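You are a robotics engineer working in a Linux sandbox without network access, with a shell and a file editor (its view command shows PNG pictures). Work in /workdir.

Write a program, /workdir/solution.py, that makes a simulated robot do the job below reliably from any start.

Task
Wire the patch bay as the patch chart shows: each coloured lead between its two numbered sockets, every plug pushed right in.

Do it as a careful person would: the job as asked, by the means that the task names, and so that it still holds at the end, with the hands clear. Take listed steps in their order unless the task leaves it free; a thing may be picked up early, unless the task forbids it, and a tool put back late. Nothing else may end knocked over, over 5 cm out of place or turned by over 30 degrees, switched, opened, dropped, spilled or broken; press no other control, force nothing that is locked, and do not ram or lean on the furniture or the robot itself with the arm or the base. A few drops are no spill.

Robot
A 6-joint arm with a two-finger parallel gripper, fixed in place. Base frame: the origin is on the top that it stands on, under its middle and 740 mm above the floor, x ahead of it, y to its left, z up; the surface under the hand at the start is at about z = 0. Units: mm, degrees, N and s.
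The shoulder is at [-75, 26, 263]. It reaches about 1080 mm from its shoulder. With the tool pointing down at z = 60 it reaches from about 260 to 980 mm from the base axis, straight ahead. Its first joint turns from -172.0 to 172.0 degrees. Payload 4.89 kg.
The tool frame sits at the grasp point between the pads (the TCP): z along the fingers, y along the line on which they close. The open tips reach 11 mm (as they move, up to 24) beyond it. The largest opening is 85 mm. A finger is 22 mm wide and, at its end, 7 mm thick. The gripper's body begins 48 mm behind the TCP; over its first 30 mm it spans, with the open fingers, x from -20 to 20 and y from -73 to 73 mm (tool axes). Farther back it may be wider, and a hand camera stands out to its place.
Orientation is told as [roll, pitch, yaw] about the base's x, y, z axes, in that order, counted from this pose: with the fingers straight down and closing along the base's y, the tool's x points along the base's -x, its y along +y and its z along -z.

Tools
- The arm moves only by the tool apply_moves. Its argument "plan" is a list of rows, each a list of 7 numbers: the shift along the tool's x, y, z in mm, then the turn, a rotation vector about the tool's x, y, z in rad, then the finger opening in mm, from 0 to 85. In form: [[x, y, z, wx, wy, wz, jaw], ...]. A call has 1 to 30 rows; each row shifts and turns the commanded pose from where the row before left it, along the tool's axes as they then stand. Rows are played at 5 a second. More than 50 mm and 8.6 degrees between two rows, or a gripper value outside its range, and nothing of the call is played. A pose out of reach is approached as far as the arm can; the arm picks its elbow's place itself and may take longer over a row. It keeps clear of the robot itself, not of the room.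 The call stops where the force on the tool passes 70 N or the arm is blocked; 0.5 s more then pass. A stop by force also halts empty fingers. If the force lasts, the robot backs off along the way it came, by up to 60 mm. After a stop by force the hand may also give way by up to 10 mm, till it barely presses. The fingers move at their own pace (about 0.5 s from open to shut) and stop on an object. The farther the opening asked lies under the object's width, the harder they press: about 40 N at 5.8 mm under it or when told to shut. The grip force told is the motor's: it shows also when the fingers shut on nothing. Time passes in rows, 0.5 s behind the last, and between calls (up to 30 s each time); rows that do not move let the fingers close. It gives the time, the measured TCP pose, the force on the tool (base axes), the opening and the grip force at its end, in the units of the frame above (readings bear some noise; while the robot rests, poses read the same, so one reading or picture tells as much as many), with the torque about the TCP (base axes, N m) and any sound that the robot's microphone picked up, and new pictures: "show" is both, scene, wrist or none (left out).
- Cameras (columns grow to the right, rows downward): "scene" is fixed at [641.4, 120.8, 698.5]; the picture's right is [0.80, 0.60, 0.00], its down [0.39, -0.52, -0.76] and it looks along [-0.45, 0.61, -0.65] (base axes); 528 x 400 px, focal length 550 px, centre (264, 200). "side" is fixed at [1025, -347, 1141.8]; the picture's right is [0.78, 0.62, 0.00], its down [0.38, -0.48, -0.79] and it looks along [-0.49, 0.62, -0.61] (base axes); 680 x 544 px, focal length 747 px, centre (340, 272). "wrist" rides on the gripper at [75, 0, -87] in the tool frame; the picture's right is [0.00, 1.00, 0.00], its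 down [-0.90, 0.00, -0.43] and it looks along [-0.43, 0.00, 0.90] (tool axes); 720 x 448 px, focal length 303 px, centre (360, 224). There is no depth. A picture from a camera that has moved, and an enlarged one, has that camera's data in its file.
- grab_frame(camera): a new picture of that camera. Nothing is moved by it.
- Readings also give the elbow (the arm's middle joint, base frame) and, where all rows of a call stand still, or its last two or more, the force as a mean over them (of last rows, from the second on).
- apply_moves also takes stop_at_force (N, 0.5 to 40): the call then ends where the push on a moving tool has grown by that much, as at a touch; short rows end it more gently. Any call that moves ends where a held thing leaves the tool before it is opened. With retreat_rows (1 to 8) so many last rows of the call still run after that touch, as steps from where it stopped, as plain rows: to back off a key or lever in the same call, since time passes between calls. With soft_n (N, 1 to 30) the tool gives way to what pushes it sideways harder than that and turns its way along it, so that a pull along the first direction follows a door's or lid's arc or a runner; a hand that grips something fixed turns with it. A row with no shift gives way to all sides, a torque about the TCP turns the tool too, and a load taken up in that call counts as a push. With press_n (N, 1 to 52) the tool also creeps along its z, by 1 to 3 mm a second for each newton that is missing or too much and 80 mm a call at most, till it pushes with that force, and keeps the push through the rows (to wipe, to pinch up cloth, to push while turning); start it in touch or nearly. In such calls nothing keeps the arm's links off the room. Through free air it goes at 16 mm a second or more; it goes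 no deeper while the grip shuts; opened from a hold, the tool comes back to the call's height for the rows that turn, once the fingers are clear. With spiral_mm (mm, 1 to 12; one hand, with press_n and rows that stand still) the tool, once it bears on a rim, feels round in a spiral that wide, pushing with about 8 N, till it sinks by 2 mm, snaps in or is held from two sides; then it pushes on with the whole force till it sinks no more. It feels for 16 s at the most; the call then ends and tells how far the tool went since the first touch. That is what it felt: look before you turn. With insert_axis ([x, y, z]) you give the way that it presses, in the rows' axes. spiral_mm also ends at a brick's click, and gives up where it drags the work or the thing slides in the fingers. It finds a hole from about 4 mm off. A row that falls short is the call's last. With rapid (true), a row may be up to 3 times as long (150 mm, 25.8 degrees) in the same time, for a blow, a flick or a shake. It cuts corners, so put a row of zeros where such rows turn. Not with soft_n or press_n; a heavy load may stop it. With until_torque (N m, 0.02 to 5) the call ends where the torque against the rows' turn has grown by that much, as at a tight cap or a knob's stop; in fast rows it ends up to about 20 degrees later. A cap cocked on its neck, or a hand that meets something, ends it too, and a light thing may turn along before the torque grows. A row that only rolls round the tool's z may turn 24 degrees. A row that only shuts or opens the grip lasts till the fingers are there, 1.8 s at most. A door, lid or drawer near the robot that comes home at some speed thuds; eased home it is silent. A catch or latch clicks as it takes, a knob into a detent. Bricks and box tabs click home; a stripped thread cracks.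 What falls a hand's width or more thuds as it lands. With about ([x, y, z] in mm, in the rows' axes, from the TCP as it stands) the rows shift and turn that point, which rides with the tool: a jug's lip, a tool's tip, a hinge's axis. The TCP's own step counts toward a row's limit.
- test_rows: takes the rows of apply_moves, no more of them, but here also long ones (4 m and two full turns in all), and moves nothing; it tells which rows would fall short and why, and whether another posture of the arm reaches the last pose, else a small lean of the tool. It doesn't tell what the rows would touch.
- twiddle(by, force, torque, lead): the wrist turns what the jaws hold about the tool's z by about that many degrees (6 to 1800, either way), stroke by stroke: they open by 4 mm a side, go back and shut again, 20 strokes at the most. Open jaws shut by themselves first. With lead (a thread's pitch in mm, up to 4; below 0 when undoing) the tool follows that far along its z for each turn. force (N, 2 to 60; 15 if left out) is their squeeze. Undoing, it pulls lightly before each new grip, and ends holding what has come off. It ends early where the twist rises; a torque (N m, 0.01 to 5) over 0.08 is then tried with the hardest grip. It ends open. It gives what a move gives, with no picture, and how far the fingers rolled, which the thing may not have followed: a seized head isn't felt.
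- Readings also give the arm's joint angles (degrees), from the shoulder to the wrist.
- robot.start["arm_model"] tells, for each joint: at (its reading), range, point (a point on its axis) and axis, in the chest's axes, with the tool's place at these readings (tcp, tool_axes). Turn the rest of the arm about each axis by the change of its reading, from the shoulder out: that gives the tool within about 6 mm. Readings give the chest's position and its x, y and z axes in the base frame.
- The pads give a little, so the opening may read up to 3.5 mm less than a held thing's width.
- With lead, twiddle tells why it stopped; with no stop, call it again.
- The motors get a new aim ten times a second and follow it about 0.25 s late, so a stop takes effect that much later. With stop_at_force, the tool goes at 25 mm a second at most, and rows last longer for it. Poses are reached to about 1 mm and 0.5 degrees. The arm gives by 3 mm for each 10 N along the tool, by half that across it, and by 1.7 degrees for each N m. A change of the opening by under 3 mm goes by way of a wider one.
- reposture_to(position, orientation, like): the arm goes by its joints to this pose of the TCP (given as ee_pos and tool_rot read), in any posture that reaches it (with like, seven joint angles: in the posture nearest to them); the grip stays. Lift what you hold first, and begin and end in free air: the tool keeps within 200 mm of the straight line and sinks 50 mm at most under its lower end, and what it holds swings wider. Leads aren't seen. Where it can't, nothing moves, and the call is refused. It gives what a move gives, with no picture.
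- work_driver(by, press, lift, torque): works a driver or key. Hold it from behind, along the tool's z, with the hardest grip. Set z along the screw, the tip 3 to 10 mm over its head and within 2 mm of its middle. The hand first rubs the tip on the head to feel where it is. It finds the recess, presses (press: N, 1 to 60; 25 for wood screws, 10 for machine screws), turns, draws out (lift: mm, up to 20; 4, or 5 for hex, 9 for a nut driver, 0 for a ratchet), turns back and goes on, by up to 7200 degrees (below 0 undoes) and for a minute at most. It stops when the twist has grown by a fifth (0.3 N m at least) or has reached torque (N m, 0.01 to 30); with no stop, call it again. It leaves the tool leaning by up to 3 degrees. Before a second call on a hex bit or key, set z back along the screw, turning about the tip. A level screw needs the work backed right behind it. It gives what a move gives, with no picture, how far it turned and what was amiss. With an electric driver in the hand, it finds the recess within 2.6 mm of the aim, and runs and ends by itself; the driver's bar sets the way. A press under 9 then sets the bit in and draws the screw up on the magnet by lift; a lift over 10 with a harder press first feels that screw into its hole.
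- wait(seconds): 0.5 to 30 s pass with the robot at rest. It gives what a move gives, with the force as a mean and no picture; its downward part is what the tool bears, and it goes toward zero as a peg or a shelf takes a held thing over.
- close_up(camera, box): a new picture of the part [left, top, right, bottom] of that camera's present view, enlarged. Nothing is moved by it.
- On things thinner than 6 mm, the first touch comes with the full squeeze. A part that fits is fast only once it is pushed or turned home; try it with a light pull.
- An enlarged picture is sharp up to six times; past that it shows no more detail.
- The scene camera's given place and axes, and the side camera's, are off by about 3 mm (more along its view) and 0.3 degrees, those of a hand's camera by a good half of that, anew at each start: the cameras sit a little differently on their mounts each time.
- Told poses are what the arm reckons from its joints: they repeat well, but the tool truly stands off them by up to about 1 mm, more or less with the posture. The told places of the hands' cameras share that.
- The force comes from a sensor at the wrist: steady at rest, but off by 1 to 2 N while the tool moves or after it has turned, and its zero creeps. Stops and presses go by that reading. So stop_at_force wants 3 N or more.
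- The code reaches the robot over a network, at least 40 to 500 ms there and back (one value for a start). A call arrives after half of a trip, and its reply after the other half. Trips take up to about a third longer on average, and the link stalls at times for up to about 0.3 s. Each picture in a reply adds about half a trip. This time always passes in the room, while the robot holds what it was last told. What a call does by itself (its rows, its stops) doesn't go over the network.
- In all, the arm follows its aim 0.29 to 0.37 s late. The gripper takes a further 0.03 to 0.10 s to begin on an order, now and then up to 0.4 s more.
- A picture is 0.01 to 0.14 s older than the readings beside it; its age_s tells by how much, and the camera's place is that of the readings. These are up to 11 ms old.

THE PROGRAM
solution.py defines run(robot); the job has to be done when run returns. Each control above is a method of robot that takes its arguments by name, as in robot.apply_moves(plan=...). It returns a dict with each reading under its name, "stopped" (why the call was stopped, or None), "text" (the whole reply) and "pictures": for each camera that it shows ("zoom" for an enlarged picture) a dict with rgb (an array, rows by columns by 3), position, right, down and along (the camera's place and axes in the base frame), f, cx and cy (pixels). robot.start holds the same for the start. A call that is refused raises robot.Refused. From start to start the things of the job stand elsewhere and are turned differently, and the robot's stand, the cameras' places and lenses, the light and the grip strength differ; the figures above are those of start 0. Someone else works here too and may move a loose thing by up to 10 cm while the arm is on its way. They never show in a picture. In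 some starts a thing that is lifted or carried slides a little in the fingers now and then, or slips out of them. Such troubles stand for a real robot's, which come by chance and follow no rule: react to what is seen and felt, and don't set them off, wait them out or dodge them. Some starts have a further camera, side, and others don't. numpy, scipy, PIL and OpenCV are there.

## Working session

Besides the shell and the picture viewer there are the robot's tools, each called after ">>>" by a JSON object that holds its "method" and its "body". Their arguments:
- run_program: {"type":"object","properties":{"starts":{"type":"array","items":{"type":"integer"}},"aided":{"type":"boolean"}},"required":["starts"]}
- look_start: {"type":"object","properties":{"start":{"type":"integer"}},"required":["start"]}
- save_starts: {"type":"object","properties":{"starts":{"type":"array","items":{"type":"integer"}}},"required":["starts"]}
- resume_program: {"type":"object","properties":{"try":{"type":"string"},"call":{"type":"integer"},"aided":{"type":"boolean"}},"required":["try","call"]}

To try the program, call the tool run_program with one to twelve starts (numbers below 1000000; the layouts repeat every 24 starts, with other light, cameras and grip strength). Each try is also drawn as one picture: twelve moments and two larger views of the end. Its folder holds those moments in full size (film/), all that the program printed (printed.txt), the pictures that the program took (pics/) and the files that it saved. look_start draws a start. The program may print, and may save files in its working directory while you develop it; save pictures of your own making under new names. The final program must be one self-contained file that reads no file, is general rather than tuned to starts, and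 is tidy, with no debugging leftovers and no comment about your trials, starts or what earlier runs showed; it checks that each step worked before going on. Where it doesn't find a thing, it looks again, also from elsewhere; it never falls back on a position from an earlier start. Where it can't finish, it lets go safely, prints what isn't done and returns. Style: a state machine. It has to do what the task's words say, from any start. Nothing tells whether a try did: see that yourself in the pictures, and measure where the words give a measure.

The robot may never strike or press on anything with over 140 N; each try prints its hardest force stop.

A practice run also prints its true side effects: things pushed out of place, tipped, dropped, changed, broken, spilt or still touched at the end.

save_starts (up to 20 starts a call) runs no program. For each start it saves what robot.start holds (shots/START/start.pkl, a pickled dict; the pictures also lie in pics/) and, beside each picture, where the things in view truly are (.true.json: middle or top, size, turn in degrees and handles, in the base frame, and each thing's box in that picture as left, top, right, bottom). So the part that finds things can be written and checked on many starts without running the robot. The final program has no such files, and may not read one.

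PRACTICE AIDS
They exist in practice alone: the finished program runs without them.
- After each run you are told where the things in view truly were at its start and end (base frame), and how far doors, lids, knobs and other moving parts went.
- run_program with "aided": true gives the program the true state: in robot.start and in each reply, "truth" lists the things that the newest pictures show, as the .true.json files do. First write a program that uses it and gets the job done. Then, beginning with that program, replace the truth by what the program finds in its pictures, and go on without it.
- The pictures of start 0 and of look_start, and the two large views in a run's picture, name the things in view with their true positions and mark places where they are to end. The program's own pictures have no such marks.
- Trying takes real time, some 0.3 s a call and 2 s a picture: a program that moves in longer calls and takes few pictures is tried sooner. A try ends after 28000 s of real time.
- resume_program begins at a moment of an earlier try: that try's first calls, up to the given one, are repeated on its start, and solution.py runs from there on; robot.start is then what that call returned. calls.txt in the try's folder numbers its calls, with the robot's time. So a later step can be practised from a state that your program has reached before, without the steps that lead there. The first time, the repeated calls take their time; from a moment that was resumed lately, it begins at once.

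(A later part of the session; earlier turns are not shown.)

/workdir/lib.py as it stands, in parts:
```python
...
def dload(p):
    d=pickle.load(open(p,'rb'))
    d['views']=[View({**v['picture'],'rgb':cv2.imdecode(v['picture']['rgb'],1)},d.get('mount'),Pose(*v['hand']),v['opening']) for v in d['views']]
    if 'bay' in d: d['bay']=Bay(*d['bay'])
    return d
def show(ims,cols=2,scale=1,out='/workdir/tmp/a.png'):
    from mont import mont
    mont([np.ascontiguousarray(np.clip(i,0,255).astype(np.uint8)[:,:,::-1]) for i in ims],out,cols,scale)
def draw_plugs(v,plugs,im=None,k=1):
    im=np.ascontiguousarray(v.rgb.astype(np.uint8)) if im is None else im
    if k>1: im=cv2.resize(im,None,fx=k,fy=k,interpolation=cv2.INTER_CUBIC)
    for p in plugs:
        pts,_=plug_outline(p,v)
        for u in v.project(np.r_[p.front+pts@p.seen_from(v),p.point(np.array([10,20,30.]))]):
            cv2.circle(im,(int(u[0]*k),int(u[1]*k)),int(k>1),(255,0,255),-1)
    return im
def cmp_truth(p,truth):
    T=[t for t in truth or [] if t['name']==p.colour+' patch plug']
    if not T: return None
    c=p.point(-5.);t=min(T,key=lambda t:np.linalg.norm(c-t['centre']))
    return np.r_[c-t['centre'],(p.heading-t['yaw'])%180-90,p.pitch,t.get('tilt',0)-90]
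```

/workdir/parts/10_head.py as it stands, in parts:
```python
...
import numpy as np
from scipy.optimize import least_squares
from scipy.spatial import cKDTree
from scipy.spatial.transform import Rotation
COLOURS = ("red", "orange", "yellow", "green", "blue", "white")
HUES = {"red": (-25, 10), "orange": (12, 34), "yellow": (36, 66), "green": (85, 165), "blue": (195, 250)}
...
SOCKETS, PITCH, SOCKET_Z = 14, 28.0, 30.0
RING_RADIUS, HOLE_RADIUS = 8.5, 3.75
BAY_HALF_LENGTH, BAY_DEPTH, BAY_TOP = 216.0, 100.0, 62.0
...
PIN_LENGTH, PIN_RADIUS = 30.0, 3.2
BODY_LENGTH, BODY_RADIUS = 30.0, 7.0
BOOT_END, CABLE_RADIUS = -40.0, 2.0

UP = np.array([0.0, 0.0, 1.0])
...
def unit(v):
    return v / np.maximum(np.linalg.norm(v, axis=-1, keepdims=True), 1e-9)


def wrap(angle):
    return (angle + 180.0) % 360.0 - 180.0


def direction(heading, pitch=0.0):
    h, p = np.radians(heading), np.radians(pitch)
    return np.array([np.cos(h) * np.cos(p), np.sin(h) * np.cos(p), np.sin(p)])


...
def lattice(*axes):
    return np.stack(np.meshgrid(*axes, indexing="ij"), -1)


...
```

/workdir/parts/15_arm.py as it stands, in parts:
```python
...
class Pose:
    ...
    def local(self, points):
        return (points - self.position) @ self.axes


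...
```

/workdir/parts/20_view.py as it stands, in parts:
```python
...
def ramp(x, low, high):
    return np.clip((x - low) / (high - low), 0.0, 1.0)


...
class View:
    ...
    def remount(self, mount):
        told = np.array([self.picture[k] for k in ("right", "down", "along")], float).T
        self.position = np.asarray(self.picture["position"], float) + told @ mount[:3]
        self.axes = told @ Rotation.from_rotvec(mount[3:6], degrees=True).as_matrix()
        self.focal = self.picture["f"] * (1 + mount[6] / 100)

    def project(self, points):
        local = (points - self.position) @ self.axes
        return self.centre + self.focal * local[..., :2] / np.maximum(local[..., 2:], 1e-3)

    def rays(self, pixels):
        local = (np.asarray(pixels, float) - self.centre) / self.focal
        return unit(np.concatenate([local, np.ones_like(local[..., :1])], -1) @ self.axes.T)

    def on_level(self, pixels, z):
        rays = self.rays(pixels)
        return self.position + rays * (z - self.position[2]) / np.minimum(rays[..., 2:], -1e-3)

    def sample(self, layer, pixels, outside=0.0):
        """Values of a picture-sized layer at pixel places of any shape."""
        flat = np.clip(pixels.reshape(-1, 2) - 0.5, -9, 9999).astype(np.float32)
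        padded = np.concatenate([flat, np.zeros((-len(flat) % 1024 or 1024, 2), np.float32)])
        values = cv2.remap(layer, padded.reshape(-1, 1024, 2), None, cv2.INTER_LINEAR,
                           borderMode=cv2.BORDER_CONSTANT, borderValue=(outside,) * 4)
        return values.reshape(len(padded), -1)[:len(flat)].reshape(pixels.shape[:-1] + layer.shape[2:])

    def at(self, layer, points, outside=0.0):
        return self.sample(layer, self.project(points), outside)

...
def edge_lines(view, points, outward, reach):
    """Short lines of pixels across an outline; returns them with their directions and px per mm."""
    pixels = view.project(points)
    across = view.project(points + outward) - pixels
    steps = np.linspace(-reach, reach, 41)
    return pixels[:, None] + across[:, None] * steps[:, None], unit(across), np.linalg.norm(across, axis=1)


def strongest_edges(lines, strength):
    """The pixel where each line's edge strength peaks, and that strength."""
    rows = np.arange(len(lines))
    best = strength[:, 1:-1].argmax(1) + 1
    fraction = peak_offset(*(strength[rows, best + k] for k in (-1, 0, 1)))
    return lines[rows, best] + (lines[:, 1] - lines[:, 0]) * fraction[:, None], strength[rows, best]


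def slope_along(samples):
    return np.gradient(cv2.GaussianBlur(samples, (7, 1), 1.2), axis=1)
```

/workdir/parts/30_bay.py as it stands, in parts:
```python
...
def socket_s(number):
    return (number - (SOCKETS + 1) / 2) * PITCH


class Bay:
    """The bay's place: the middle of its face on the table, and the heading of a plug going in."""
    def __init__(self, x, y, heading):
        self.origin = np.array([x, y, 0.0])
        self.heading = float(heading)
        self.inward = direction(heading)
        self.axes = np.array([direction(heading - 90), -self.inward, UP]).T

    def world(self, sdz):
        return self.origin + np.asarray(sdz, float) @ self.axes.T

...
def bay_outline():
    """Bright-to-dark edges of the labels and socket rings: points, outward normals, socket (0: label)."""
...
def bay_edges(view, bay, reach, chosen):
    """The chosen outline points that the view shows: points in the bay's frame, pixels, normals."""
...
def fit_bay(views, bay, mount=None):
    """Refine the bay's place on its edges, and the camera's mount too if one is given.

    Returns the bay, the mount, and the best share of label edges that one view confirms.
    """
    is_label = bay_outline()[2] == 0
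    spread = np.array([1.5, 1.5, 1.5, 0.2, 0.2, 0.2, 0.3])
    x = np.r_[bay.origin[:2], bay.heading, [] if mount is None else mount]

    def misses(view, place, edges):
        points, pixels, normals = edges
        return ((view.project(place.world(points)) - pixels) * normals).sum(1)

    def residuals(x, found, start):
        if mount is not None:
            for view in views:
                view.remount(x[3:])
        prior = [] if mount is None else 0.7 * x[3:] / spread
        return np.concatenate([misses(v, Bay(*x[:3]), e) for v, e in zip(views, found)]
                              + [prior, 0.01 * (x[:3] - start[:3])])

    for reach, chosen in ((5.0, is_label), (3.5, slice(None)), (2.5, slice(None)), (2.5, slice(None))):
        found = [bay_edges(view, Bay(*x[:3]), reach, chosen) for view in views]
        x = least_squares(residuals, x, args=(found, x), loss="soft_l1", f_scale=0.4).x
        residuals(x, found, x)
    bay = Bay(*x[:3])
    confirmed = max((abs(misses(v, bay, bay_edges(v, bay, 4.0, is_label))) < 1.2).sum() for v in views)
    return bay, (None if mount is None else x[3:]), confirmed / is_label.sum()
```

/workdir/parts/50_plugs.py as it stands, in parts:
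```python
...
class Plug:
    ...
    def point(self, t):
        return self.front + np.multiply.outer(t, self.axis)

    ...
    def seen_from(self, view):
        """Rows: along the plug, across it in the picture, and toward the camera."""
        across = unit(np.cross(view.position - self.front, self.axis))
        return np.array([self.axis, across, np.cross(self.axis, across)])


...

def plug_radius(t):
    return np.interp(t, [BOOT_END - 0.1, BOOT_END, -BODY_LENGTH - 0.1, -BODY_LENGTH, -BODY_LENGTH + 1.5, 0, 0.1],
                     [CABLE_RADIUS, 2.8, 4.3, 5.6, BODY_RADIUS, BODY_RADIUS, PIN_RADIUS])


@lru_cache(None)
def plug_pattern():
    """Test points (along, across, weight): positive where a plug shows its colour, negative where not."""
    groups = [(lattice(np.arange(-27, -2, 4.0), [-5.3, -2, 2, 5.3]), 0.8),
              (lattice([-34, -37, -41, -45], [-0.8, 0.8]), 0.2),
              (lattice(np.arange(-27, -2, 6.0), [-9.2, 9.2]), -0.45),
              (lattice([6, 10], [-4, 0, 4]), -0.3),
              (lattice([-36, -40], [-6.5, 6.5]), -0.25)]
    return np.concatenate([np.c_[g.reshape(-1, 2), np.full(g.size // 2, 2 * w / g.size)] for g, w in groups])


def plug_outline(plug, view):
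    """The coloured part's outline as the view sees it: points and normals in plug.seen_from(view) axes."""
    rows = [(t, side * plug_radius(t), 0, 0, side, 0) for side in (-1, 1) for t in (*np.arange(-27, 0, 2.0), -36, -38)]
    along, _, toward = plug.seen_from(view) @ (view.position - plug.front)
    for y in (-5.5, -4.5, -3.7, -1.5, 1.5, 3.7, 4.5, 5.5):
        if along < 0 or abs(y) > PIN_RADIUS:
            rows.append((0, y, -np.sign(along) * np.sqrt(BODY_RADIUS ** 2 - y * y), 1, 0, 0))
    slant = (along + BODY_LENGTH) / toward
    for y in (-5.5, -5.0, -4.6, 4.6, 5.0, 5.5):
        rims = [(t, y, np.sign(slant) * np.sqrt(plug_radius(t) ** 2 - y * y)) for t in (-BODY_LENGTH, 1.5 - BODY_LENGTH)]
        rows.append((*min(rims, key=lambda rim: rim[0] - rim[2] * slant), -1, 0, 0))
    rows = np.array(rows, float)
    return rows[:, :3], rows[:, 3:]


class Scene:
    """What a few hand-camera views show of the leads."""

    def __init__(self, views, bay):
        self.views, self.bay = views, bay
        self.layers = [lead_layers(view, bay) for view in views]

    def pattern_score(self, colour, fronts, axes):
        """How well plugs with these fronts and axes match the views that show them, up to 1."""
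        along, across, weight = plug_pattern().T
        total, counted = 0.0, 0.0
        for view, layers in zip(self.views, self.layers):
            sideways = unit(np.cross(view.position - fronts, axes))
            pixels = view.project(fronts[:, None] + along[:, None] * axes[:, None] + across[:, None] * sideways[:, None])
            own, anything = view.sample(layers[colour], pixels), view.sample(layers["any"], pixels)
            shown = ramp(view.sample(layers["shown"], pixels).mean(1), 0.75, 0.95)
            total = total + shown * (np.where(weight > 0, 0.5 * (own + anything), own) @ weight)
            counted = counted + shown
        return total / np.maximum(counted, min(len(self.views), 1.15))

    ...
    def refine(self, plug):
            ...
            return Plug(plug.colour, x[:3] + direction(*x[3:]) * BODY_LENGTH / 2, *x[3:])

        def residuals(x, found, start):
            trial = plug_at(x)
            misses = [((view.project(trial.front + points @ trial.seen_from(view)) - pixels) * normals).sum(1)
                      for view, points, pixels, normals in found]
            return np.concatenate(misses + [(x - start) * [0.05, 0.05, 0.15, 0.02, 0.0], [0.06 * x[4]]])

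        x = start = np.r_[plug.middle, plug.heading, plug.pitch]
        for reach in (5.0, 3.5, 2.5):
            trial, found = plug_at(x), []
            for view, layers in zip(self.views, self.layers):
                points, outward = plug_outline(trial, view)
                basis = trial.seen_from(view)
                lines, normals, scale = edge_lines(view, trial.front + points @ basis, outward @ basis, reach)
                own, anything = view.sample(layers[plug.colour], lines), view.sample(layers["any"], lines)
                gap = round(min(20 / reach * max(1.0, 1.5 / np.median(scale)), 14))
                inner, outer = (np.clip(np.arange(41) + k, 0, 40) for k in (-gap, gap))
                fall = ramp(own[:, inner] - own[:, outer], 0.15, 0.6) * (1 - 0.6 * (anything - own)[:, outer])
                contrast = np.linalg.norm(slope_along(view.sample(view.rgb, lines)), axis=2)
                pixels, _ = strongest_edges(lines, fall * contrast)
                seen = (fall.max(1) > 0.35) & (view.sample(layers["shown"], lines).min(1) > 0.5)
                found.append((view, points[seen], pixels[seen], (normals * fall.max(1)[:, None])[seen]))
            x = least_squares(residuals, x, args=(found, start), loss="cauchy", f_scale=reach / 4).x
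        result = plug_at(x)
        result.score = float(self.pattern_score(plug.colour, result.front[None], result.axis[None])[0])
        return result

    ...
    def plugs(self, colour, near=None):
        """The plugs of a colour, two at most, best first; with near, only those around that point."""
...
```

View /workdir/tmp/a.png

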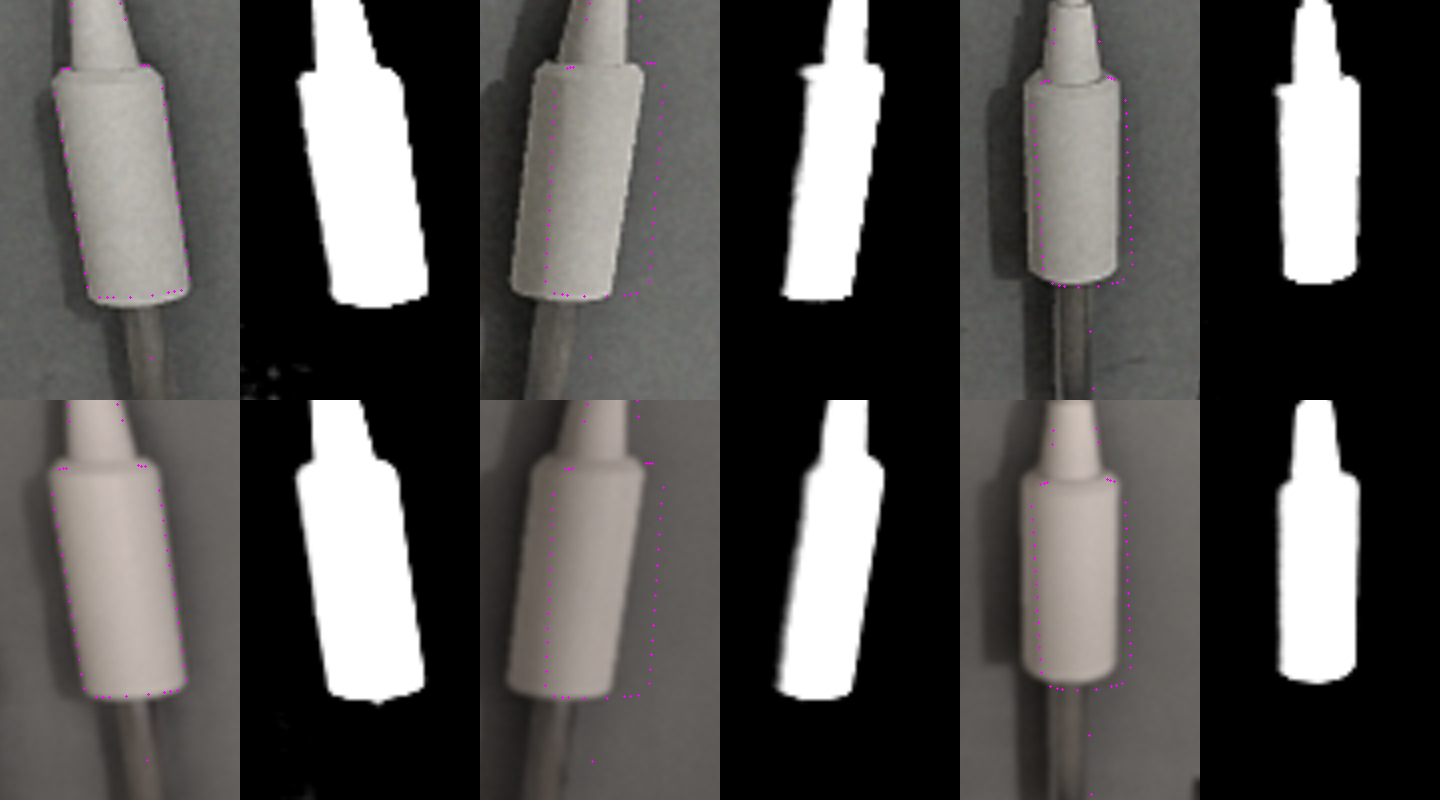

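```bash
cd /workdir && python3 - <<'E'
import re
s=open('parts/10_head.py').read()
s=s.replace("from scipy.optimize import least_squares\n","")
s=s.replace("BOOT_END, CABLE_RADIUS = -40.0, 2.0","SHOULDER_END, BOOT_END = -32.0, -44.0\nCABLE_LENGTH, CABLE_RADIUS = 285.0, 2.0")
s=s.rstrip('\n')+'''


def robust_fit(misses, x, prior, spread, tolerance):
    """The x that makes misses(x) small, heeding little those far over tolerance; x stays near prior."""
    stiffness = 1 / np.asarray(spread, float) ** 2
    for _ in range(2):
        miss = misses(x)
        slopes = np.stack([(misses(x + nudge) - miss) / 1e-3 for nudge in 1e-3 * np.eye(len(x))], 1)
        step = np.zeros(len(x))
        for leniency in (8, 4, 2, 1, 1, 1):
            weighted = slopes.T / (1 + ((miss + slopes @ step) / (leniency * tolerance)) ** 2)
            step = -np.linalg.solve(weighted @ slopes + np.diag(stiffness), weighted @ miss + stiffness * (x - prior))
        x = x + step
    return x


'''
open('parts/10_head.py','w').write(s)

s=open('parts/30_bay.py').read()
a=s.index("    is_label = bay_outline()[2] == 0")
s=s[:a]+'''    is_label = bay_outline()[2] == 0
    x = np.r_[bay.origin[:2], bay.heading, [] if mount is None else mount]
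    prior = np.r_[x[:3], 0 * x[3:]]
    spread = [100, 100, 100, 2, 2, 5, 0.3, 0.3, 0.3, 0.4][:len(x)]

    def misses(view, place, edges):
        points, pixels, normals = edges
        return ((view.project(place.world(points)) - pixels) * normals).sum(1)

    def adopt(x):
        for view in views if mount is not None else []:
            view.remount(x[3:])
        return Bay(*x[:3])

    def all_misses(x):
        place = adopt(x)
        return np.concatenate([misses(view, place, edges) for view, edges in zip(views, found)])

    for reach, chosen in ((5.0, is_label), (3.5, slice(None)), (2.5, slice(None)), (2.5, slice(None))):
        found = [bay_edges(view, bay, reach, chosen) for view in views]
        x = robust_fit(all_misses, x, prior, spread, 0.6)
        bay = adopt(x)
    confirmed = max((abs(misses(v, bay, bay_edges(v, bay, 4.0, is_label))) < 1.2).sum() for v in views)
    return bay, (None if mount is None else x[3:]), confirmed / is_label.sum()


'''
s=s.replace("self.heading = float(heading)","self.heading = float(wrap(heading))")
open('parts/30_bay.py','w').write(s)

s=open('parts/50_plugs.py').read()
a=s.index("def plug_radius"); b=s.index("@lru_cache(None)\ndef plug_pattern")
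s=s[:a]+'''def plug_radius(t):
    return np.interp(t, [BOOT_END - 0.1, BOOT_END, SHOULDER_END - 0.1, SHOULDER_END, -BODY_LENGTH, 0, 0.1],
                     [CABLE_RADIUS, 2.8, 4.3, 5.3, BODY_RADIUS, BODY_RADIUS, PIN_RADIUS])


'''+s[b:]
s=s.replace("lattice(np.arange(-27, -2, 4.0), [-5.3","lattice(np.arange(-29, -1, 4.5), [-5.3").replace("[-34, -37, -41, -45]","[-35, -38, -42, -46]").replace("lattice([6, 10], [-4, 0, 4])","lattice([5, 10], [-4, 0, 4])").replace("[-36, -40], [-6.5","[-37, -41], [-6.5")
s=s.replace("(*np.arange(-27, 0, 2.0), -36, -38)","(*np.arange(-28, 0, 2.0), -37, -41)").replace("for t in (-BODY_LENGTH, 1.5 - BODY_LENGTH)]","for t in (SHOULDER_END, -BODY_LENGTH)]").replace("for y in (-5.5, -5.0, -4.6, 4.6, 5.0, 5.5):","for y in (-5.2, -4.8, 4.8, 5.2):")
a=s.index("    def pattern_score"); b=s.index("        x = start = np.r_[plug.middle")
s=s[:a]+'''    def pattern_score(self, colour, fronts, axes, only=None):
        """How well plugs with these fronts and axes match the views that show them, up to 1."""
        along, across, weight = plug_pattern().T
        total, counted = 0.0, 0.0
        for view, layers in zip(self.views, self.layers):
            if only not in (None, view):
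                continue
            sideways = unit(np.cross(view.position - fronts, axes))
            pixels = view.project(fronts[:, None] + along[:, None] * axes[:, None] + across[:, None] * sideways[:, None])
            own, anything = view.sample(layers[colour], pixels), view.sample(layers["any"], pixels)
            shown = ramp(view.sample(layers["shown"], pixels).mean(1), 0.75, 0.95)
            total = total + shown * (np.where(weight > 0, 0.5 * (own + anything), own) @ weight)
            counted = counted + shown
        return total / np.maximum(counted, min(len(self.views), 1.15))

    def guess_plug(self, colour, view, pixel):
        """The best-matching level plug whose body covers a pixel: first in that view, then in height."""
        heading, slide, aside = lattice(np.arange(0, 360, 7.5), np.arange(6, 26, 3.0), [-2.5, 0, 2.5]).reshape(-1, 3).T
        axes = direction(heading, 0 * heading).T
        offsets = axes * slide[:, None] + np.cross(UP, axes) * aside[:, None]
        best = np.argsort(self.pattern_score(colour, view.on_level(pixel, 15.0) + offsets, axes, view))[-16:]
        heights = np.arange(BODY_RADIUS, BAY_TOP + 12, 3.0)
        z, best = np.repeat(heights, len(best)), np.tile(best, len(heights))
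        fronts = view.on_level(pixel, z[:, None]) + offsets[best]
        scores = self.pattern_score(colour, fronts, axes[best]) - 0.0012 * (z - BODY_RADIUS)
        k = scores.argmax()
        return Plug(colour, fronts[k], heading[best[k]], 0.0, scores[k])

    def refine(self, plug):
        """Fit a plug's outline to the edges of its colour in all views."""
        def plug_at(x):
            return Plug(plug.colour, x[:3] + direction(*x[3:]) * BODY_LENGTH / 2, *x[3:])

        def misses(x):
            trial = plug_at(x)
            return np.concatenate([((view.project(trial.front + points @ trial.seen_from(view)) - pixels) * normals).sum(1)
                                   for view, points, pixels, normals in found])

'''+s[b:]
s=s.replace('''x = least_squares(residuals, x, args=(found, start), loss="cauchy", f_scale=reach / 4).x''','''x = robust_fit(misses, x, start, [20, 20, 7, 50, 14], 0.7)''')
open('parts/50_plugs.py','w').write(s)
E
cat > t.py <<'E'
from lib import *
for r in sorted(glob.glob('runs/008*')):
  c=dload(f'{r}/d001_cal.pkl');t=time.time();b,m,q=fit_bay(c['views'],c['bay'],c['mount']);print(r,m,b.origin-c['bay'].origin,q,time.time()-t)
  for n in('d003_survey','d004_close'):
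    d=dload(f'{r}/{n}.pkl');[v.remount(m) for v in d['views']];t=time.time();S=Scene(d['views'],b);t1=time.time()-t
    P=[p for c in COLOURS for p in S.plugs(c)]
    E=np.array([np.r_[e[:3]@b.axes,e[3:]] for e in (cmp_truth(p,d['truth']) for p in P) if e is not None])
    print('  ',n,len(P),'%.1f %.1fs'%(t1,time.time()-t),' '.join('%s%.2f'%(p.colour[0],p.score) for p in P));print('      ',np.median(E,0),abs(E).max(0))
E
python3 t.py
```

```text
runs/008_start1 [-0.84 -0.32  2.4  -0.11 -0.14  0.18 -0.28] [-0.02 -0.04  0.  ] 0.9910714285714286 0.11241936683654785
   d003_survey 12 0.3 1.4s r1.00 r1.00 o0.99 o0.95 y0.99 y0.98 g0.89 g0.88 b1.00 b0.99 w0.82 w0.77
       [1.78 0.33 0.55 0.19 0.09 0.  ] [2.29 1.29 1.01 0.91 6.06 6.  ]
   d004_close 10 0.3 1.1s r1.00 r0.97 o1.00 o0.86 y0.99 y0.98 g0.91 g0.80 w0.93 w0.88
       [ 1.28 -0.26 -0.07  0.64 -0.37  0.  ] [1.86 0.66 1.21 2.19 7.06 6.  ]
runs/008_start10 [ 0.13 -1.21  8.35  0.26  0.05  0.13 -0.18] [ 0.06 -0.06  0.  ] 1.0 0.0736246109008789
   d003_survey 12 0.3 1.7s r0.99 r0.98 o0.98 o0.98 y0.98 y0.96 g0.88 g0.85 b0.99 b0.99 w0.80 w0.77
       [ 0.45  1.78  0.53 -0.15 -0.13  0.  ] [1.09 2.34 0.88 1.29 2.1  2.  ]
   d004_close 9 0.3 1.0s r0.98 r0.96 o0.87 y1.00 y1.00 g0.89 g0.79 w0.93 w0.90
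       [ 0.45  0.65  0.06  0.23 -0.77  0.  ] [4.28 1.47 2.59 9.45 9.45 2.  ]
runs/008_start15 [-1.92  0.11  3.12 -0.04 -0.22 -0.12 -0.12] [ 0.02 -0.06  0.  ] 1.0 0.07573556900024414
   d003_survey 12 0.3 1.6s r0.99 r0.99 o1.00 o0.98 y0.97 y0.96 g0.78 g0.76 b0.99 b0.99 w0.73 w0.69
       [-0.46  1.46 -0.18  0.35 -0.56  0.  ] [2.79 2.5  2.06 5.08 6.69 2.  ]
   d004_close 6 0.3 0.7s r0.80 r0.63 y0.96 y0.87 w0.76 w0.74
       [-0.21  1.48  1.2   0.78 -0.29  0.  ] [0.46 2.31 1.76 2.28 2.02 2.  ]
runs/008_start4 [ 0.29  1.21  1.92  0.08  0.11 -0.02 -0.07] [-0.07 -0.02  0.  ] 0.9553571428571429 0.0769968032836914
   d003_survey 12 0.3 1.5s r1.00 r1.00 o0.98 o0.98 y0.99 y0.99 g0.75 g0.72 b0.99 b0.99 w0.82 w0.77
       [ 0.29  1.27 -0.11 -0.19 -0.55  0.  ] [ 5.16  1.93  5.91 11.   13.49  2.  ]
   d004_close 10 0.3 1.0s r1.00 r0.99 o1.00 o1.00 y0.96 y0.94 g0.79 g0.74 w0.92 w0.88
       [ 0.09  1.15 -0.02  0.07  0.54  0.  ] [2.31 1.61 1.64 5.02 4.4  2.  ]
```

```bash
cd /workdir && python3 - <<'E'
s=open('parts/50_plugs.py').read()
a=s.index("def plug_outline"); b=s.index("class Scene")
s=s[:a]+'''def plug_outline(plug, view, flanks=range(-28, 0, 2)):
    """The coloured part's outline as the view sees it: points and normals in plug.seen_from(view) axes."""
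    rows = [(t, side * plug_radius(t), 0, 0, side, 0) for side in (-1, 1) for t in (*flanks, -37, -39, -41)]
    along, _, toward = plug.seen_from(view) @ (view.position - plug.front)

    def on_rim(t, y, end):
        ahead = along - t + 1e-6
        z = -end * np.sign(ahead) * np.sqrt(plug_radius(t) ** 2 - y * y)
        return (t, y, z, *unit(np.sign(ahead) * np.array([-z * toward, y * ahead, z * ahead])))

    for y in np.outer((1.0, 2.5, 3.8, 4.8, 5.6, 6.3), (-1, 1)).flat:
        if along < 0 or abs(y) > PIN_RADIUS:
            rows.append(on_rim(0, y, 1))
        if abs(y) > 4.5:
            rims = [on_rim(t, y, -1) for t in (SHOULDER_END, -BODY_LENGTH) if plug_radius(t) > abs(y)]
            rows.append(min(rims, key=lambda rim: rim[0] - rim[2] * (along + BODY_LENGTH) / toward))
    rows = np.array(rows, float)
    return rows[:, :3], rows[:, 3:]


'''+s[b:]
open('parts/50_plugs.py','w').write(s.rstrip('\n')+'\n\n\n')
E
cat > parts/60_held.py <<'E'
# ---------------------------------------------------------------- the plug in the fingers

def held_plug(colour, hand, seat):
    """The plug in a level-jawed hand. seat: the body's front in the tool frame (3), and its pitch there."""
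    return Plug(colour, hand.world(seat[:3]), hand.heading, hand.pitch + seat[3])


def own_colour(view, colour, blur):
    """A layer that is higher on a plug of this colour than on the fingers and the bay, in shade too."""
    rgb = cv2.GaussianBlur(view.balanced, (0, 0), blur)
    if colour == "white":
        return np.log(rgb.min(2) + 10)
    pure = cv2.cvtColor(np.float32([[[np.mean(HUES[colour]) % 360, 1, 1]]]), cv2.COLOR_HSV2RGB)[0, 0]
    return 3 * (rgb @ unit(pure - pure.mean())) / (rgb.max(2) + 60)


def gauge_seat(view, colour, seat):
    """Measure how a plug sits in the fingers. Returns the seat and the share of its outline that was found."""
    def outline(seat):
        plug = held_plug(colour, view.hand, seat)
        return plug.front, plug.seen_from(view), *plug_outline(plug, view, (-29.7, -3, -1))

    def misses(x):
        plug = held_plug(colour, view.hand, x)
        return ((view.project(plug.front + points @ plug.seen_from(view)) - pixels) * normals).sum(1)[seen]

    layer, best = own_colour(view, colour, 2.5), (-np.inf, seat)
    ray = unit(seat[:3] - view.hand.local(view.position))
    shifts = lattice(np.arange(-11, 11, 0.5), np.arange(-2, 2.1, 0.5), [-5, 0, 5]).reshape(-1, 3)
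    shifts = shifts @ np.array([np.cross(ray, [0, 1, 0]), [0, 1, 0], ray])
    for pitch in np.arange(-27, 40, 1.5):
        front, basis, points, outward = outline(np.r_[seat[:3], pitch])
        world = front + points @ basis + (shifts @ view.hand.axes.T)[:, None]
        inner, outer = (view.at(layer, world + side * outward @ basis) for side in (-0.5, 0.5))
        scores = np.tanh(4 * (inner - outer)).mean(1) - 0.001 * abs(pitch - seat[3])
        if scores.max() > best[0]:
            best = (scores.max(), np.r_[seat[:3] + shifts[scores.argmax()], pitch])

    x, layer = best[1], own_colour(view, colour, 1.5)
    for reach in (1.3, 1.0):
        front, basis, points, outward = outline(x)
        lines, normals, _ = edge_lines(view, front + points @ basis, outward @ basis, reach)
        own = view.sample(layer, lines)
        contrast = np.linalg.norm(slope_along(view.sample(view.balanced, lines)), axis=2)
        pixels, _ = strongest_edges(lines, np.sqrt(np.maximum(-slope_along(own), 0)) * contrast)
        seen = own[:, :20].max(1) - own[:, 21:].min(1) > 0.15
        x = robust_fit(misses, x, seat, [4, 2, 3, 10], 0.8)
    return x, float((abs(misses(x)) < 2.0).sum() / len(seen))


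def find_ring(view, bay, number, pin):
    """Where on the face a socket's ring shows beside a pin, as (s, 0, z); None if it does not."""
    layer = np.log(cv2.GaussianBlur(view.grey, (0, 0), 1.5) + 10)
    angles = np.radians(np.r_[-55:56:10, 125:236:10])
    spokes = np.c_[np.cos(angles), 0 * angles, np.sin(angles)]
    centre = np.array([socket_s(number), 0, SOCKET_Z])
    for step in (0.5, 0.05):
        centres = centre + lattice(np.arange(-10, 11), [0], np.arange(-14, 15)).reshape(-1, 3) * step
        inner, outer = (view.at(layer, bay.world(centres[:, None] + (RING_RADIUS + side) * spokes)) for side in (-0.5, 0.5))
        beside = abs(centres[:, :1] + RING_RADIUS * spokes[:, 0] - bay.local(pin)[0]) > PIN_RADIUS + 0.7
        scores = (np.tanh(3 * (inner - outer)) * beside).sum(1) / beside.sum(1)
        centre = centres[scores.argmax()]
    return centre if scores.max() > 0.4 else None


E
cat > t2.py <<'E'
from lib import *
ims=[]
for r in sorted(glob.glob('runs/008*')):
    d=dload(f'{r}/d005_held.pkl');b=d['bay']
    print(r,'expected z',d['views'][0].hand.position[2]-7,'pitch',-d['views'][0].hand.pitch)
    for k in (0,1,2,3):
        v=d['views'][k];t=time.time()
        seat,q=gauge_seat(v,'white',np.array([-18,0,17.5,0]));p=held_plug('white',v.hand,seat)
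        print('   ',k,seat,round(q,2),b.local(p.point(30.)),find_ring(v,b,7,p.point(30.)) if k>1 else '','%.1f'%(time.time()-t))
        if k==1: ims.append(draw_plugs(v,[p],k=2)[:,540:900])
show(ims,4,1)
E
python3 t2.py
```

```text
runs/008_start1 expected z 18.1 pitch 0.1
    0 [-17.2   -0.86  16.46  -1.87] 0.7 [-64.25  87.94   7.58]  0.3
    1 [-19.64  -0.55  17.22   5.75] 0.7 [-13.39   6.06  46.56]  0.3
    2 [-19.38  -0.55  16.98   5.27] 0.77 [-13.39   6.31  46.55] [-13.85   0.    30.5 ] 0.3
    3 [-18.81  -0.88  17.35   4.01] 0.73 [-13.41  -0.07  45.42] [-13.6    0.    30.25] 0.2
runs/008_start10 expected z 18.1 pitch 0.1
    0 [-16.99   0.16  16.4   -2.35] 0.77 [-70.07  62.11   7.39]  0.2
    1 [-16.9    0.22  16.44  -2.02] 0.77 [-14.06   8.88  43.37]  0.2
    2 [-16.93   0.23  16.32  -1.81] 0.83 [-14.06   8.85  43.6 ] [-13.9    0.    30.15] 0.2
    3 [-22.46   0.24  21.37   2.21] 0.47 [-14.07  -3.95  40.98] [-13.9    0.    30.25] 0.3
runs/008_start15 expected z 17.3 pitch 0.1
    0 [-15.76  -0.2   15.18  -1.85] 0.9 [-123.14  133.7     8.08]  0.3
    1 [-20.98  -0.2   20.02  -2.86] 0.6 [-13.75   4.75  39.01]  0.4
    2 [-19.19   0.09  18.58  -6.68] 0.63 [-14.03   6.71  38.45] [-14.05   0.    30.25] 0.2
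    3 [-19.93  -0.16  19.13  -5.94] 0.67 [-14.03  -1.98  38.41] [-13.95   0.    30.2 ] 0.3
runs/008_start4 expected z 17.5 pitch -0.2
    0 [-13.84   0.19  14.78  -2.91] 0.57 [-69.67 105.7    8.35]  0.3
    1 [-18.76   0.1   20.33   1.41] 0.5 [-13.71   7.2   42.54]  0.2
    2 [-15.81   0.04  18.17 -10.38] 0.5 [-13.66  10.6   38.54] [-13.75   0.    29.95] 0.3
    3 [-16.21   0.15  17.93  -9.57] 0.53 [-12.87   0.26  38.22] [-13.85   0.    30.  ] 0.3
```

View /workdir/tmp/a.png

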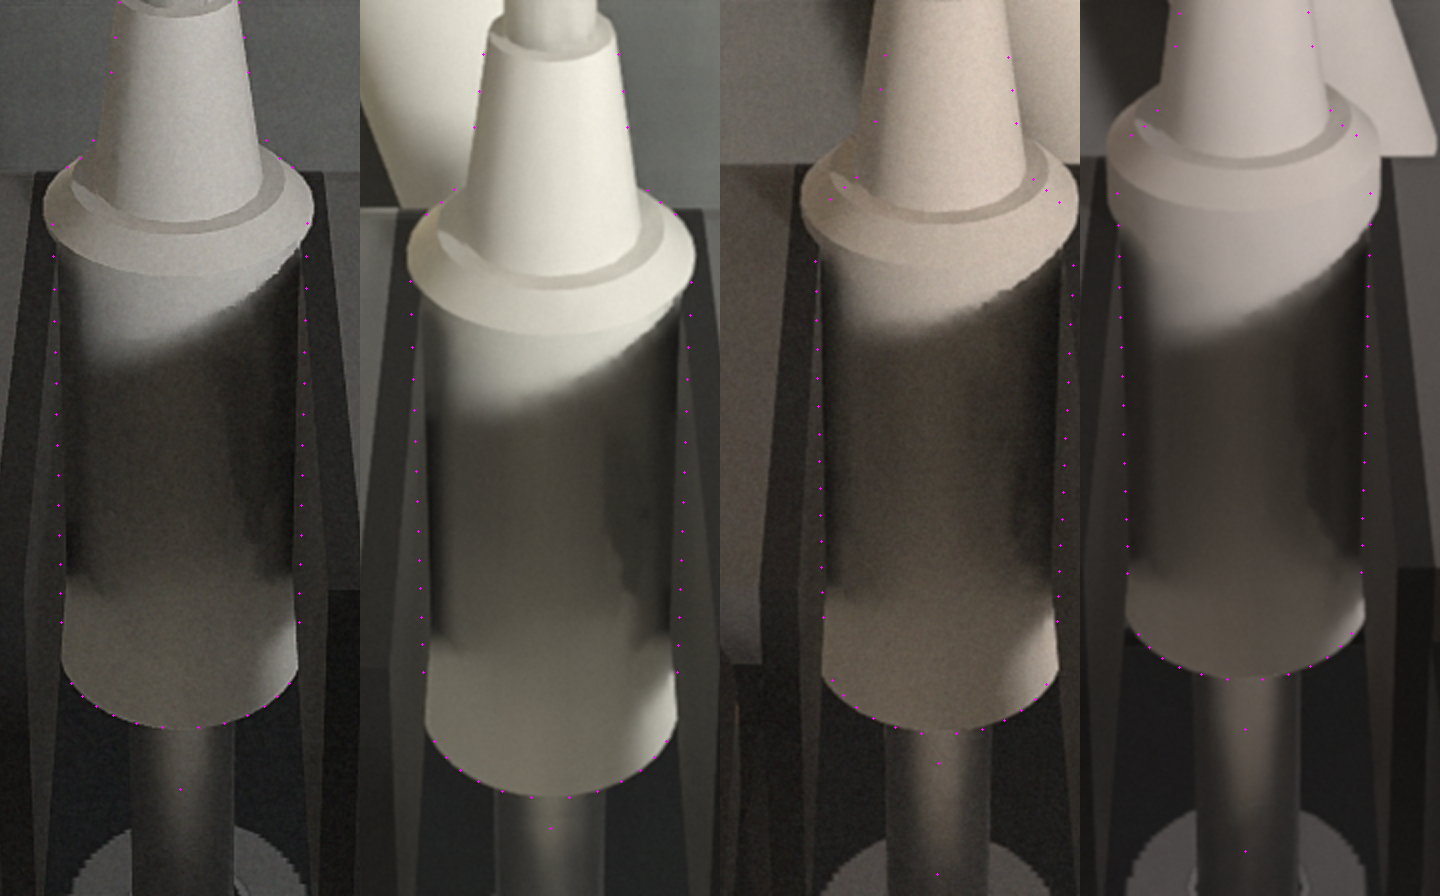

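```bash
cd /workdir && sed -i 's/BODY_LENGTH, BODY_RADIUS = 30.0, 7.0/BODY_LENGTH, BODY_RADIUS = 30.0, 7.2/' parts/10_head.py && cat > t3.py <<'E'
from lib import *
src=open('parts/60_held.py').read().replace("    x, layer = best[1]","    print('coarse',best)\n    x, layer = best[1]").replace("        x = robust_fit(misses, x, seat","        print(x,misses(x).round(0))\n        x = robust_fit(misses, x, seat")
exec(src)
for r in ('15','4'):
    d=dload(f'runs/008_start{r}/d005_held.pkl');v=d['views'][1]
    print(gauge_seat(v,'white',np.array([-18,0,17.5,0])))
E
python3 t3.py
```

```text
coarse (np.float64(0.7432919144630432), array([-22.08,   0.08,  20.56,   0.  ]))
[-22.08   0.08  20.56   0.  ] [ -5.  -0.  -1.   2.   1. -11.   5.   5.   3.  -0.   0.   0.   3.   5.   2.   5.   1.  10.   4.  -0.  -6.   4.  -1.   5.   3. -10.]
[-20.26  -0.12  19.51  -2.36] [-3.  2.  1.  4. -9. -9.  4.  5.  3. -0.  0.  0.  0.  0.  1. -1.  1. -2.  0. -2.  5.  0. -3. -0. -8.]
(array([-21.48,  -0.16,  20.83,  -3.35]), 0.5)
coarse (np.float64(0.6560479998588562), array([-20.56,  -0.03,  21.91,   0.  ]))
[-20.56  -0.03  21.91   0.  ] [-3.  2.  1. -6. -6. -7. -5. -0. -1.  5.  4.  5.  4.  4. -6.  3.  4.  6.  2. -1.  3.  7.  1.]
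[-18.03   0.07  20.74  -7.94] [ 0.  2. -9. -6. -6. -0.  1. -5.  2.  1.  1.  0.  0. -7. -1. -1.  5. -2. -1.  7. -3.]
(array([-18.57,   0.08,  21.52, -10.4 ]), 0.4666666666666667)
```

```bash
cd /workdir && cat > t3.py <<'E'
from lib import *
for r in ('1','10','15','4'):
    d=dload(f'runs/008_start{r}/d005_held.pkl');v=d['views'][0]
    seat,q=gauge_seat(v,'white',np.array([-18,0,17.5,0]));print(seat,q,v.hand.position[2]-7.2)
    v=d['views'][1];p=held_plug('white',v.hand,seat);B=p.seen_from(v);P,N=plug_outline(p,v,(-29.7,-3,-1));L=own_colour(v,'white',2.5)
    print((v.at(L,p.front+(P-.5*N)@B)-v.at(L,p.front+(P+.5*N)@B)).round(1))
print(np.c_[P,N].T.round(1))
E
python3 t3.py
```

```text
[-18.    -0.83  17.44  -1.28] 0.6666666666666666 17.900000000000002
[ 0.3  0.1  0.2  0.   0.   0.   1.   0.3  0.5  0.6  0.6  0.6  0.1 -0.   0.3  0.1  0.4  0.1  0.5  0.   0.   0.5  0.6  0.1  0.1  0.3  0.6  0.1  0.2  0.4]
[-17.26   0.17  17.    -3.19] 0.7333333333333333 17.900000000000002
[ 0.5  0.2  0.4 -0.4 -0.6 -0.6  1.1  0.3  0.9  0.7  0.7  0.7  0.3  0.2  0.7  0.5  0.9  0.9  0.9 -0.1  1.   0.5  0.9  0.1  1.2  0.5  0.7  0.3  1.2  0.7]
[-16.65  -0.2   16.24  -1.25] 0.9 17.1
[ 0.5  0.1  0.3  0.2  0.4  0.5  0.5  0.   0.4  0.1  0.1  0.1  0.1  0.   0.4  0.4  0.5  0.7  0.4 -0.1  0.9 -0.   0.4 -0.1  1.1  0.   0.4 -0.1  1.1  0. ]
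[-15.13   0.21  16.25  -1.29] 0.5666666666666667 17.3
[ 0.4 -0.   0.3  0.6  0.6  0.   0.4 -0.   0.2  0.  -0.   0.   0.   0.   0.4  0.2  0.5  0.5  0.6  0.3  0.7 -0.1  0.6  0.2  0.9 -0.1  0.7  0.2  0.9 -0. ]
[[-29.7  -3.   -1.  -37.  -39.  -41.  -29.7  -3.   -1.  -37.  -39.  -41.    0.    0.    0.    0.    0.    0.    0.  -32.    0.  -32.    0.  -30.    0.  -30.    0.  -30.    0.  -30. ]
 [ -7.2  -7.2  -7.2  -3.7  -3.4  -3.2   7.2   7.2   7.2   3.7   3.4   3.2  -1.    1.   -2.5   2.5  -3.8   3.8  -4.8  -4.8   4.8   4.8  -5.6  -5.6   5.6   5.6  -6.3  -6.3   6.3   6.3]
 [  0.    0.    0.    0.    0.    0.    0.    0.    0.    0.    0.    0.    7.1   7.1   6.8   6.8   6.1   6.1   5.4  -2.2   5.4  -2.2   4.5  -4.5   4.5  -4.5   3.5  -3.5   3.5  -3.5]
 [  0.    0.    0.    0.    0.    0.    0.    0.    0.    0.    0.    0.    0.7   0.7   0.7   0.7   0.7   0.7   0.6  -0.6   0.6  -0.6   0.6  -0.7   0.6  -0.7   0.5  -0.6   0.5  -0.6]
 [ -1.   -1.   -1.   -1.   -1.   -1.    1.    1.    1.    1.    1.    1.   -0.1   0.1  -0.2   0.2  -0.4   0.4  -0.5  -0.7   0.5   0.7  -0.6  -0.5   0.6   0.5  -0.8  -0.7   0.8   0.7]
 [  0.    0.    0.    0.    0.    0.    0.    0.    0.    0.    0.    0.    0.7   0.7   0.7   0.7   0.6   0.6   0.6  -0.3   0.6  -0.3   0.5  -0.4   0.5  -0.4   0.4  -0.4   0.4  -0.4]]
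```

```bash
cd /workdir && cat > t3.py <<'E'
from lib import *
# rear row,x0,x1, rear top-arc row, chamfer top-arc row; front x0,x1, front top-arc row
M={'1':(208,43,314,276,233,62,299,729),'10':(255,47,336,335,290,65,318,797),'15':(200,81,359,266,223,101,340,730),'4':(143,27,301,212,169,46,285,679)}
for r,m in M.items():
    d=dload(f'runs/008_start{r}/d005_held.pkl');v=d['views'][1];z=d['views'][0].hand.position[2]-7.2
    def hit(u,w,zz):
        ray=v.rays([(u+540)/2,w/2])@v.hand.axes;c=v.hand.local(v.position);return c+ray*(zz-c[2])/ray[2]
    a,b=hit(m[1],m[0],z),hit(m[2],m[0],z);R=(b[1]-a[1])/2
    print(r,'R',R.round(2),'rear side',a[0].round(1),'rear top',hit(180,m[3],z-R)[0].round(1),'chamfer',hit(180,m[4],z-5.4)[0].round(1),'front',hit(180,m[7],z-R)[0].round(1))
E
python3 t3.py; grep touch runs/008*/log.txt
```

```text
1 R 7.27 rear side 10.6 rear top 11.0 chamfer 12.4 front -19.3
10 R 7.34 rear side 11.1 rear top 11.3 chamfer 12.5 front -18.2
15 R 7.32 rear side 11.9 rear top 12.5 chamfer 13.9 front -17.8
4 R 7.22 rear side 14.5 rear top 14.7 chamfer 16.1 front -15.5
runs/008_start1/log.txt:touch [-14.44136491  48.71017457  60.5       ] stopped in row 12: the force on the tool changed by as much as was asked; the commanded pose now lies on the row's line, as far along as the tool got [ 1.3  0.  -1.7]
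runs/008_start10/log.txt:touch [-13.98562564  48.52082493  61.1       ] stopped in row 12: the force on the tool changed by as much as was asked; the commanded pose now lies on the row's line, as far along as the tool got [-1.6 -1.9 -0.4]
runs/008_start15/log.txt:touch [-13.97339204  47.67234732  60.9       ] stopped in row 13: the force on the tool changed by as much as was asked; the commanded pose now lies on the row's line, as far along as the tool got [ 1.2 -0.1 -0.4]
runs/008_start4/log.txt:touch [-12.94875208  46.17577063  60.9       ] stopped in row 15: the force on the tool changed by as much as was asked; the commanded pose now lies on the row's line, as far along as the tool got [-0.3 -1.2 -0.5]
```

```bash
cd /workdir && sed -i 's/BODY_LENGTH, BODY_RADIUS = 30.0, 7.2/BODY_LENGTH, BODY_RADIUS = 30.0, 7.25/; s/SHOULDER_END, BOOT_END = -32.0, -44.0/SHOULDER_END, BOOT_END = -31.5, -42.0/' parts/10_head.py && cat > t3.py <<'E'
from lib import *
for r,seat in (('1',[-19.3,-.8,17.9,0]),('10',[-18.2,.2,17.9,0]),('15',[-17.8,-.2,17.1,0]),('4',[-15.5,.1,17.3,0])):
    d=dload(f'runs/008_start{r}/d005_held.pkl');seat=np.array(seat)
    v=d['views'][1];p=held_plug('white',v.hand,seat);B=p.seen_from(v);P,N=plug_outline(p,v,(-29.7,-3,-1));L=own_colour(v,'white',2.5)
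    c=(v.at(L,p.front+(P-.5*N)@B)-v.at(L,p.front+(P+.5*N)@B));print(np.tanh(4*c).mean(),c.round(1))
    lines,nn,sc=edge_lines(v,p.front+P@B,N@B,1.5);px,_=strongest_edges(lines,-slope_along(v.sample(v.grey,lines)))
    print((((px-lines[:,20])*nn).sum(1)/sc).round(1))
    for v in d['views']: print('   ',*gauge_seat(v,'white',np.array([-18,0,17.5,0])))
E
python3 t3.py
```

```text
0.74063236 [ 0.4  0.1  0.3  0.   0.1  0.1  1.   0.3  0.7  0.4  0.4  0.4  0.3 -0.   0.7  0.4  0.8  0.7  0.8 -0.   0.7  0.4  0.8  0.   0.8  0.3  0.6  0.2  0.8  0.4]
[-0.2 -0.7 -0.6 -1.1 -1.  -0.9  0.2 -0.3 -0.2  0.4  0.4  0.4  0.   0.7 -0.   0.1 -0.   0.2 -0.1  0.4  0.2  0.4 -0.1  0.1  0.2  0.3 -0.2  0.   0.3  0.2]
    [-17.63  -0.71  17.16  -2.24] 0.5333333333333333
    [-19.27  -0.47  17.58   1.59] 0.7
    [-19.18  -0.47  17.46   1.74] 0.7
    [-18.85  -0.78  17.99   1.31] 0.7333333333333333
0.6774901 [ 0.7  0.3  0.4 -0.5 -0.5 -0.4  1.1  0.3  0.9  0.6  0.6  0.5  0.3  0.2  0.7  0.5  0.9  0.8  0.9 -0.1  1.   0.6  0.9  0.1  1.2  0.5  0.8  0.1  1.2  0.5]
[ 0.  -0.5 -0.4 -1.1 -1.  -0.5  0.1 -0.4 -0.2  0.3  0.3  0.3  0.1  0.1  0.   0.1  0.   0.1  0.  -1.4  0.  -0.  -0.  -0.1  0.  -0.1 -0.  -0.2  0.  -0.1]
    [-17.59   0.15  17.36  -2.84] 0.5333333333333333
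    [-18.22   0.28  17.95  -1.01] 0.6
    [-18.04   0.32  17.7   -1.46] 0.7333333333333333
    [-18.21   0.07  17.83  -1.22] 0.7333333333333333
0.62292445 [ 0.5  0.1  0.4  0.2  0.3  0.3  0.7  0.   0.6  0.2  0.2  0.2  0.1  0.   0.5  0.4  0.7  0.8  0.6 -0.   1.1  0.   0.6 -0.1  1.2 -0.   0.5 -0.1  1.2  0.1]
[ 0.4  1.  -0.4  0.7  0.7  0.8 -0.2 -0.8 -0.6 -0.1 -0.1 -0.1  0.2  0.3  0.2  0.1  0.2  0.1  0.3 -1.1  0.1 -1.   0.3 -1.2  0.1  0.   0.3  0.4  0.  -0.1]
    [-15.33  -0.14  15.35  -4.86] 0.7333333333333333
    [-19.83   0.03  20.11 -12.25] 0.5333333333333333
    [-20.63   0.12  20.25  -5.27] 0.5666666666666667
    [-19.6   -0.11  18.4    0.6 ] 0.7
0.45126715 [ 0.  -0.1  0.2  0.6  0.   0.   0.  -0.1  0.2  0.   0.   0.   0.1 -0.1  0.6  0.4  0.8  0.8  0.8  0.4  0.9 -0.   0.8  0.6  1.  -0.2  0.8  0.5  1.1 -0.1]
[ 0.  -1.1 -0.4  0.4 -1.4 -1.4 -1.   1.4 -0.4 -0.1 -1.4 -1.4  0.   0.9 -0.1 -0.  -0.1 -0.  -0.1  0.4  0.  -0.4 -0.1  0.3  0.  -0.9 -0.1  0.2  0.1 -0.3]
    [-15.35   0.23  16.43  -0.31] 0.5333333333333333
    [-19.14   0.11  22.13  -9.84] 0.4666666666666667
    [-19.33   0.09  22.22 -10.09] 0.5333333333333333
    [-15.36   0.27  16.26   1.43] 0.4666666666666667
```

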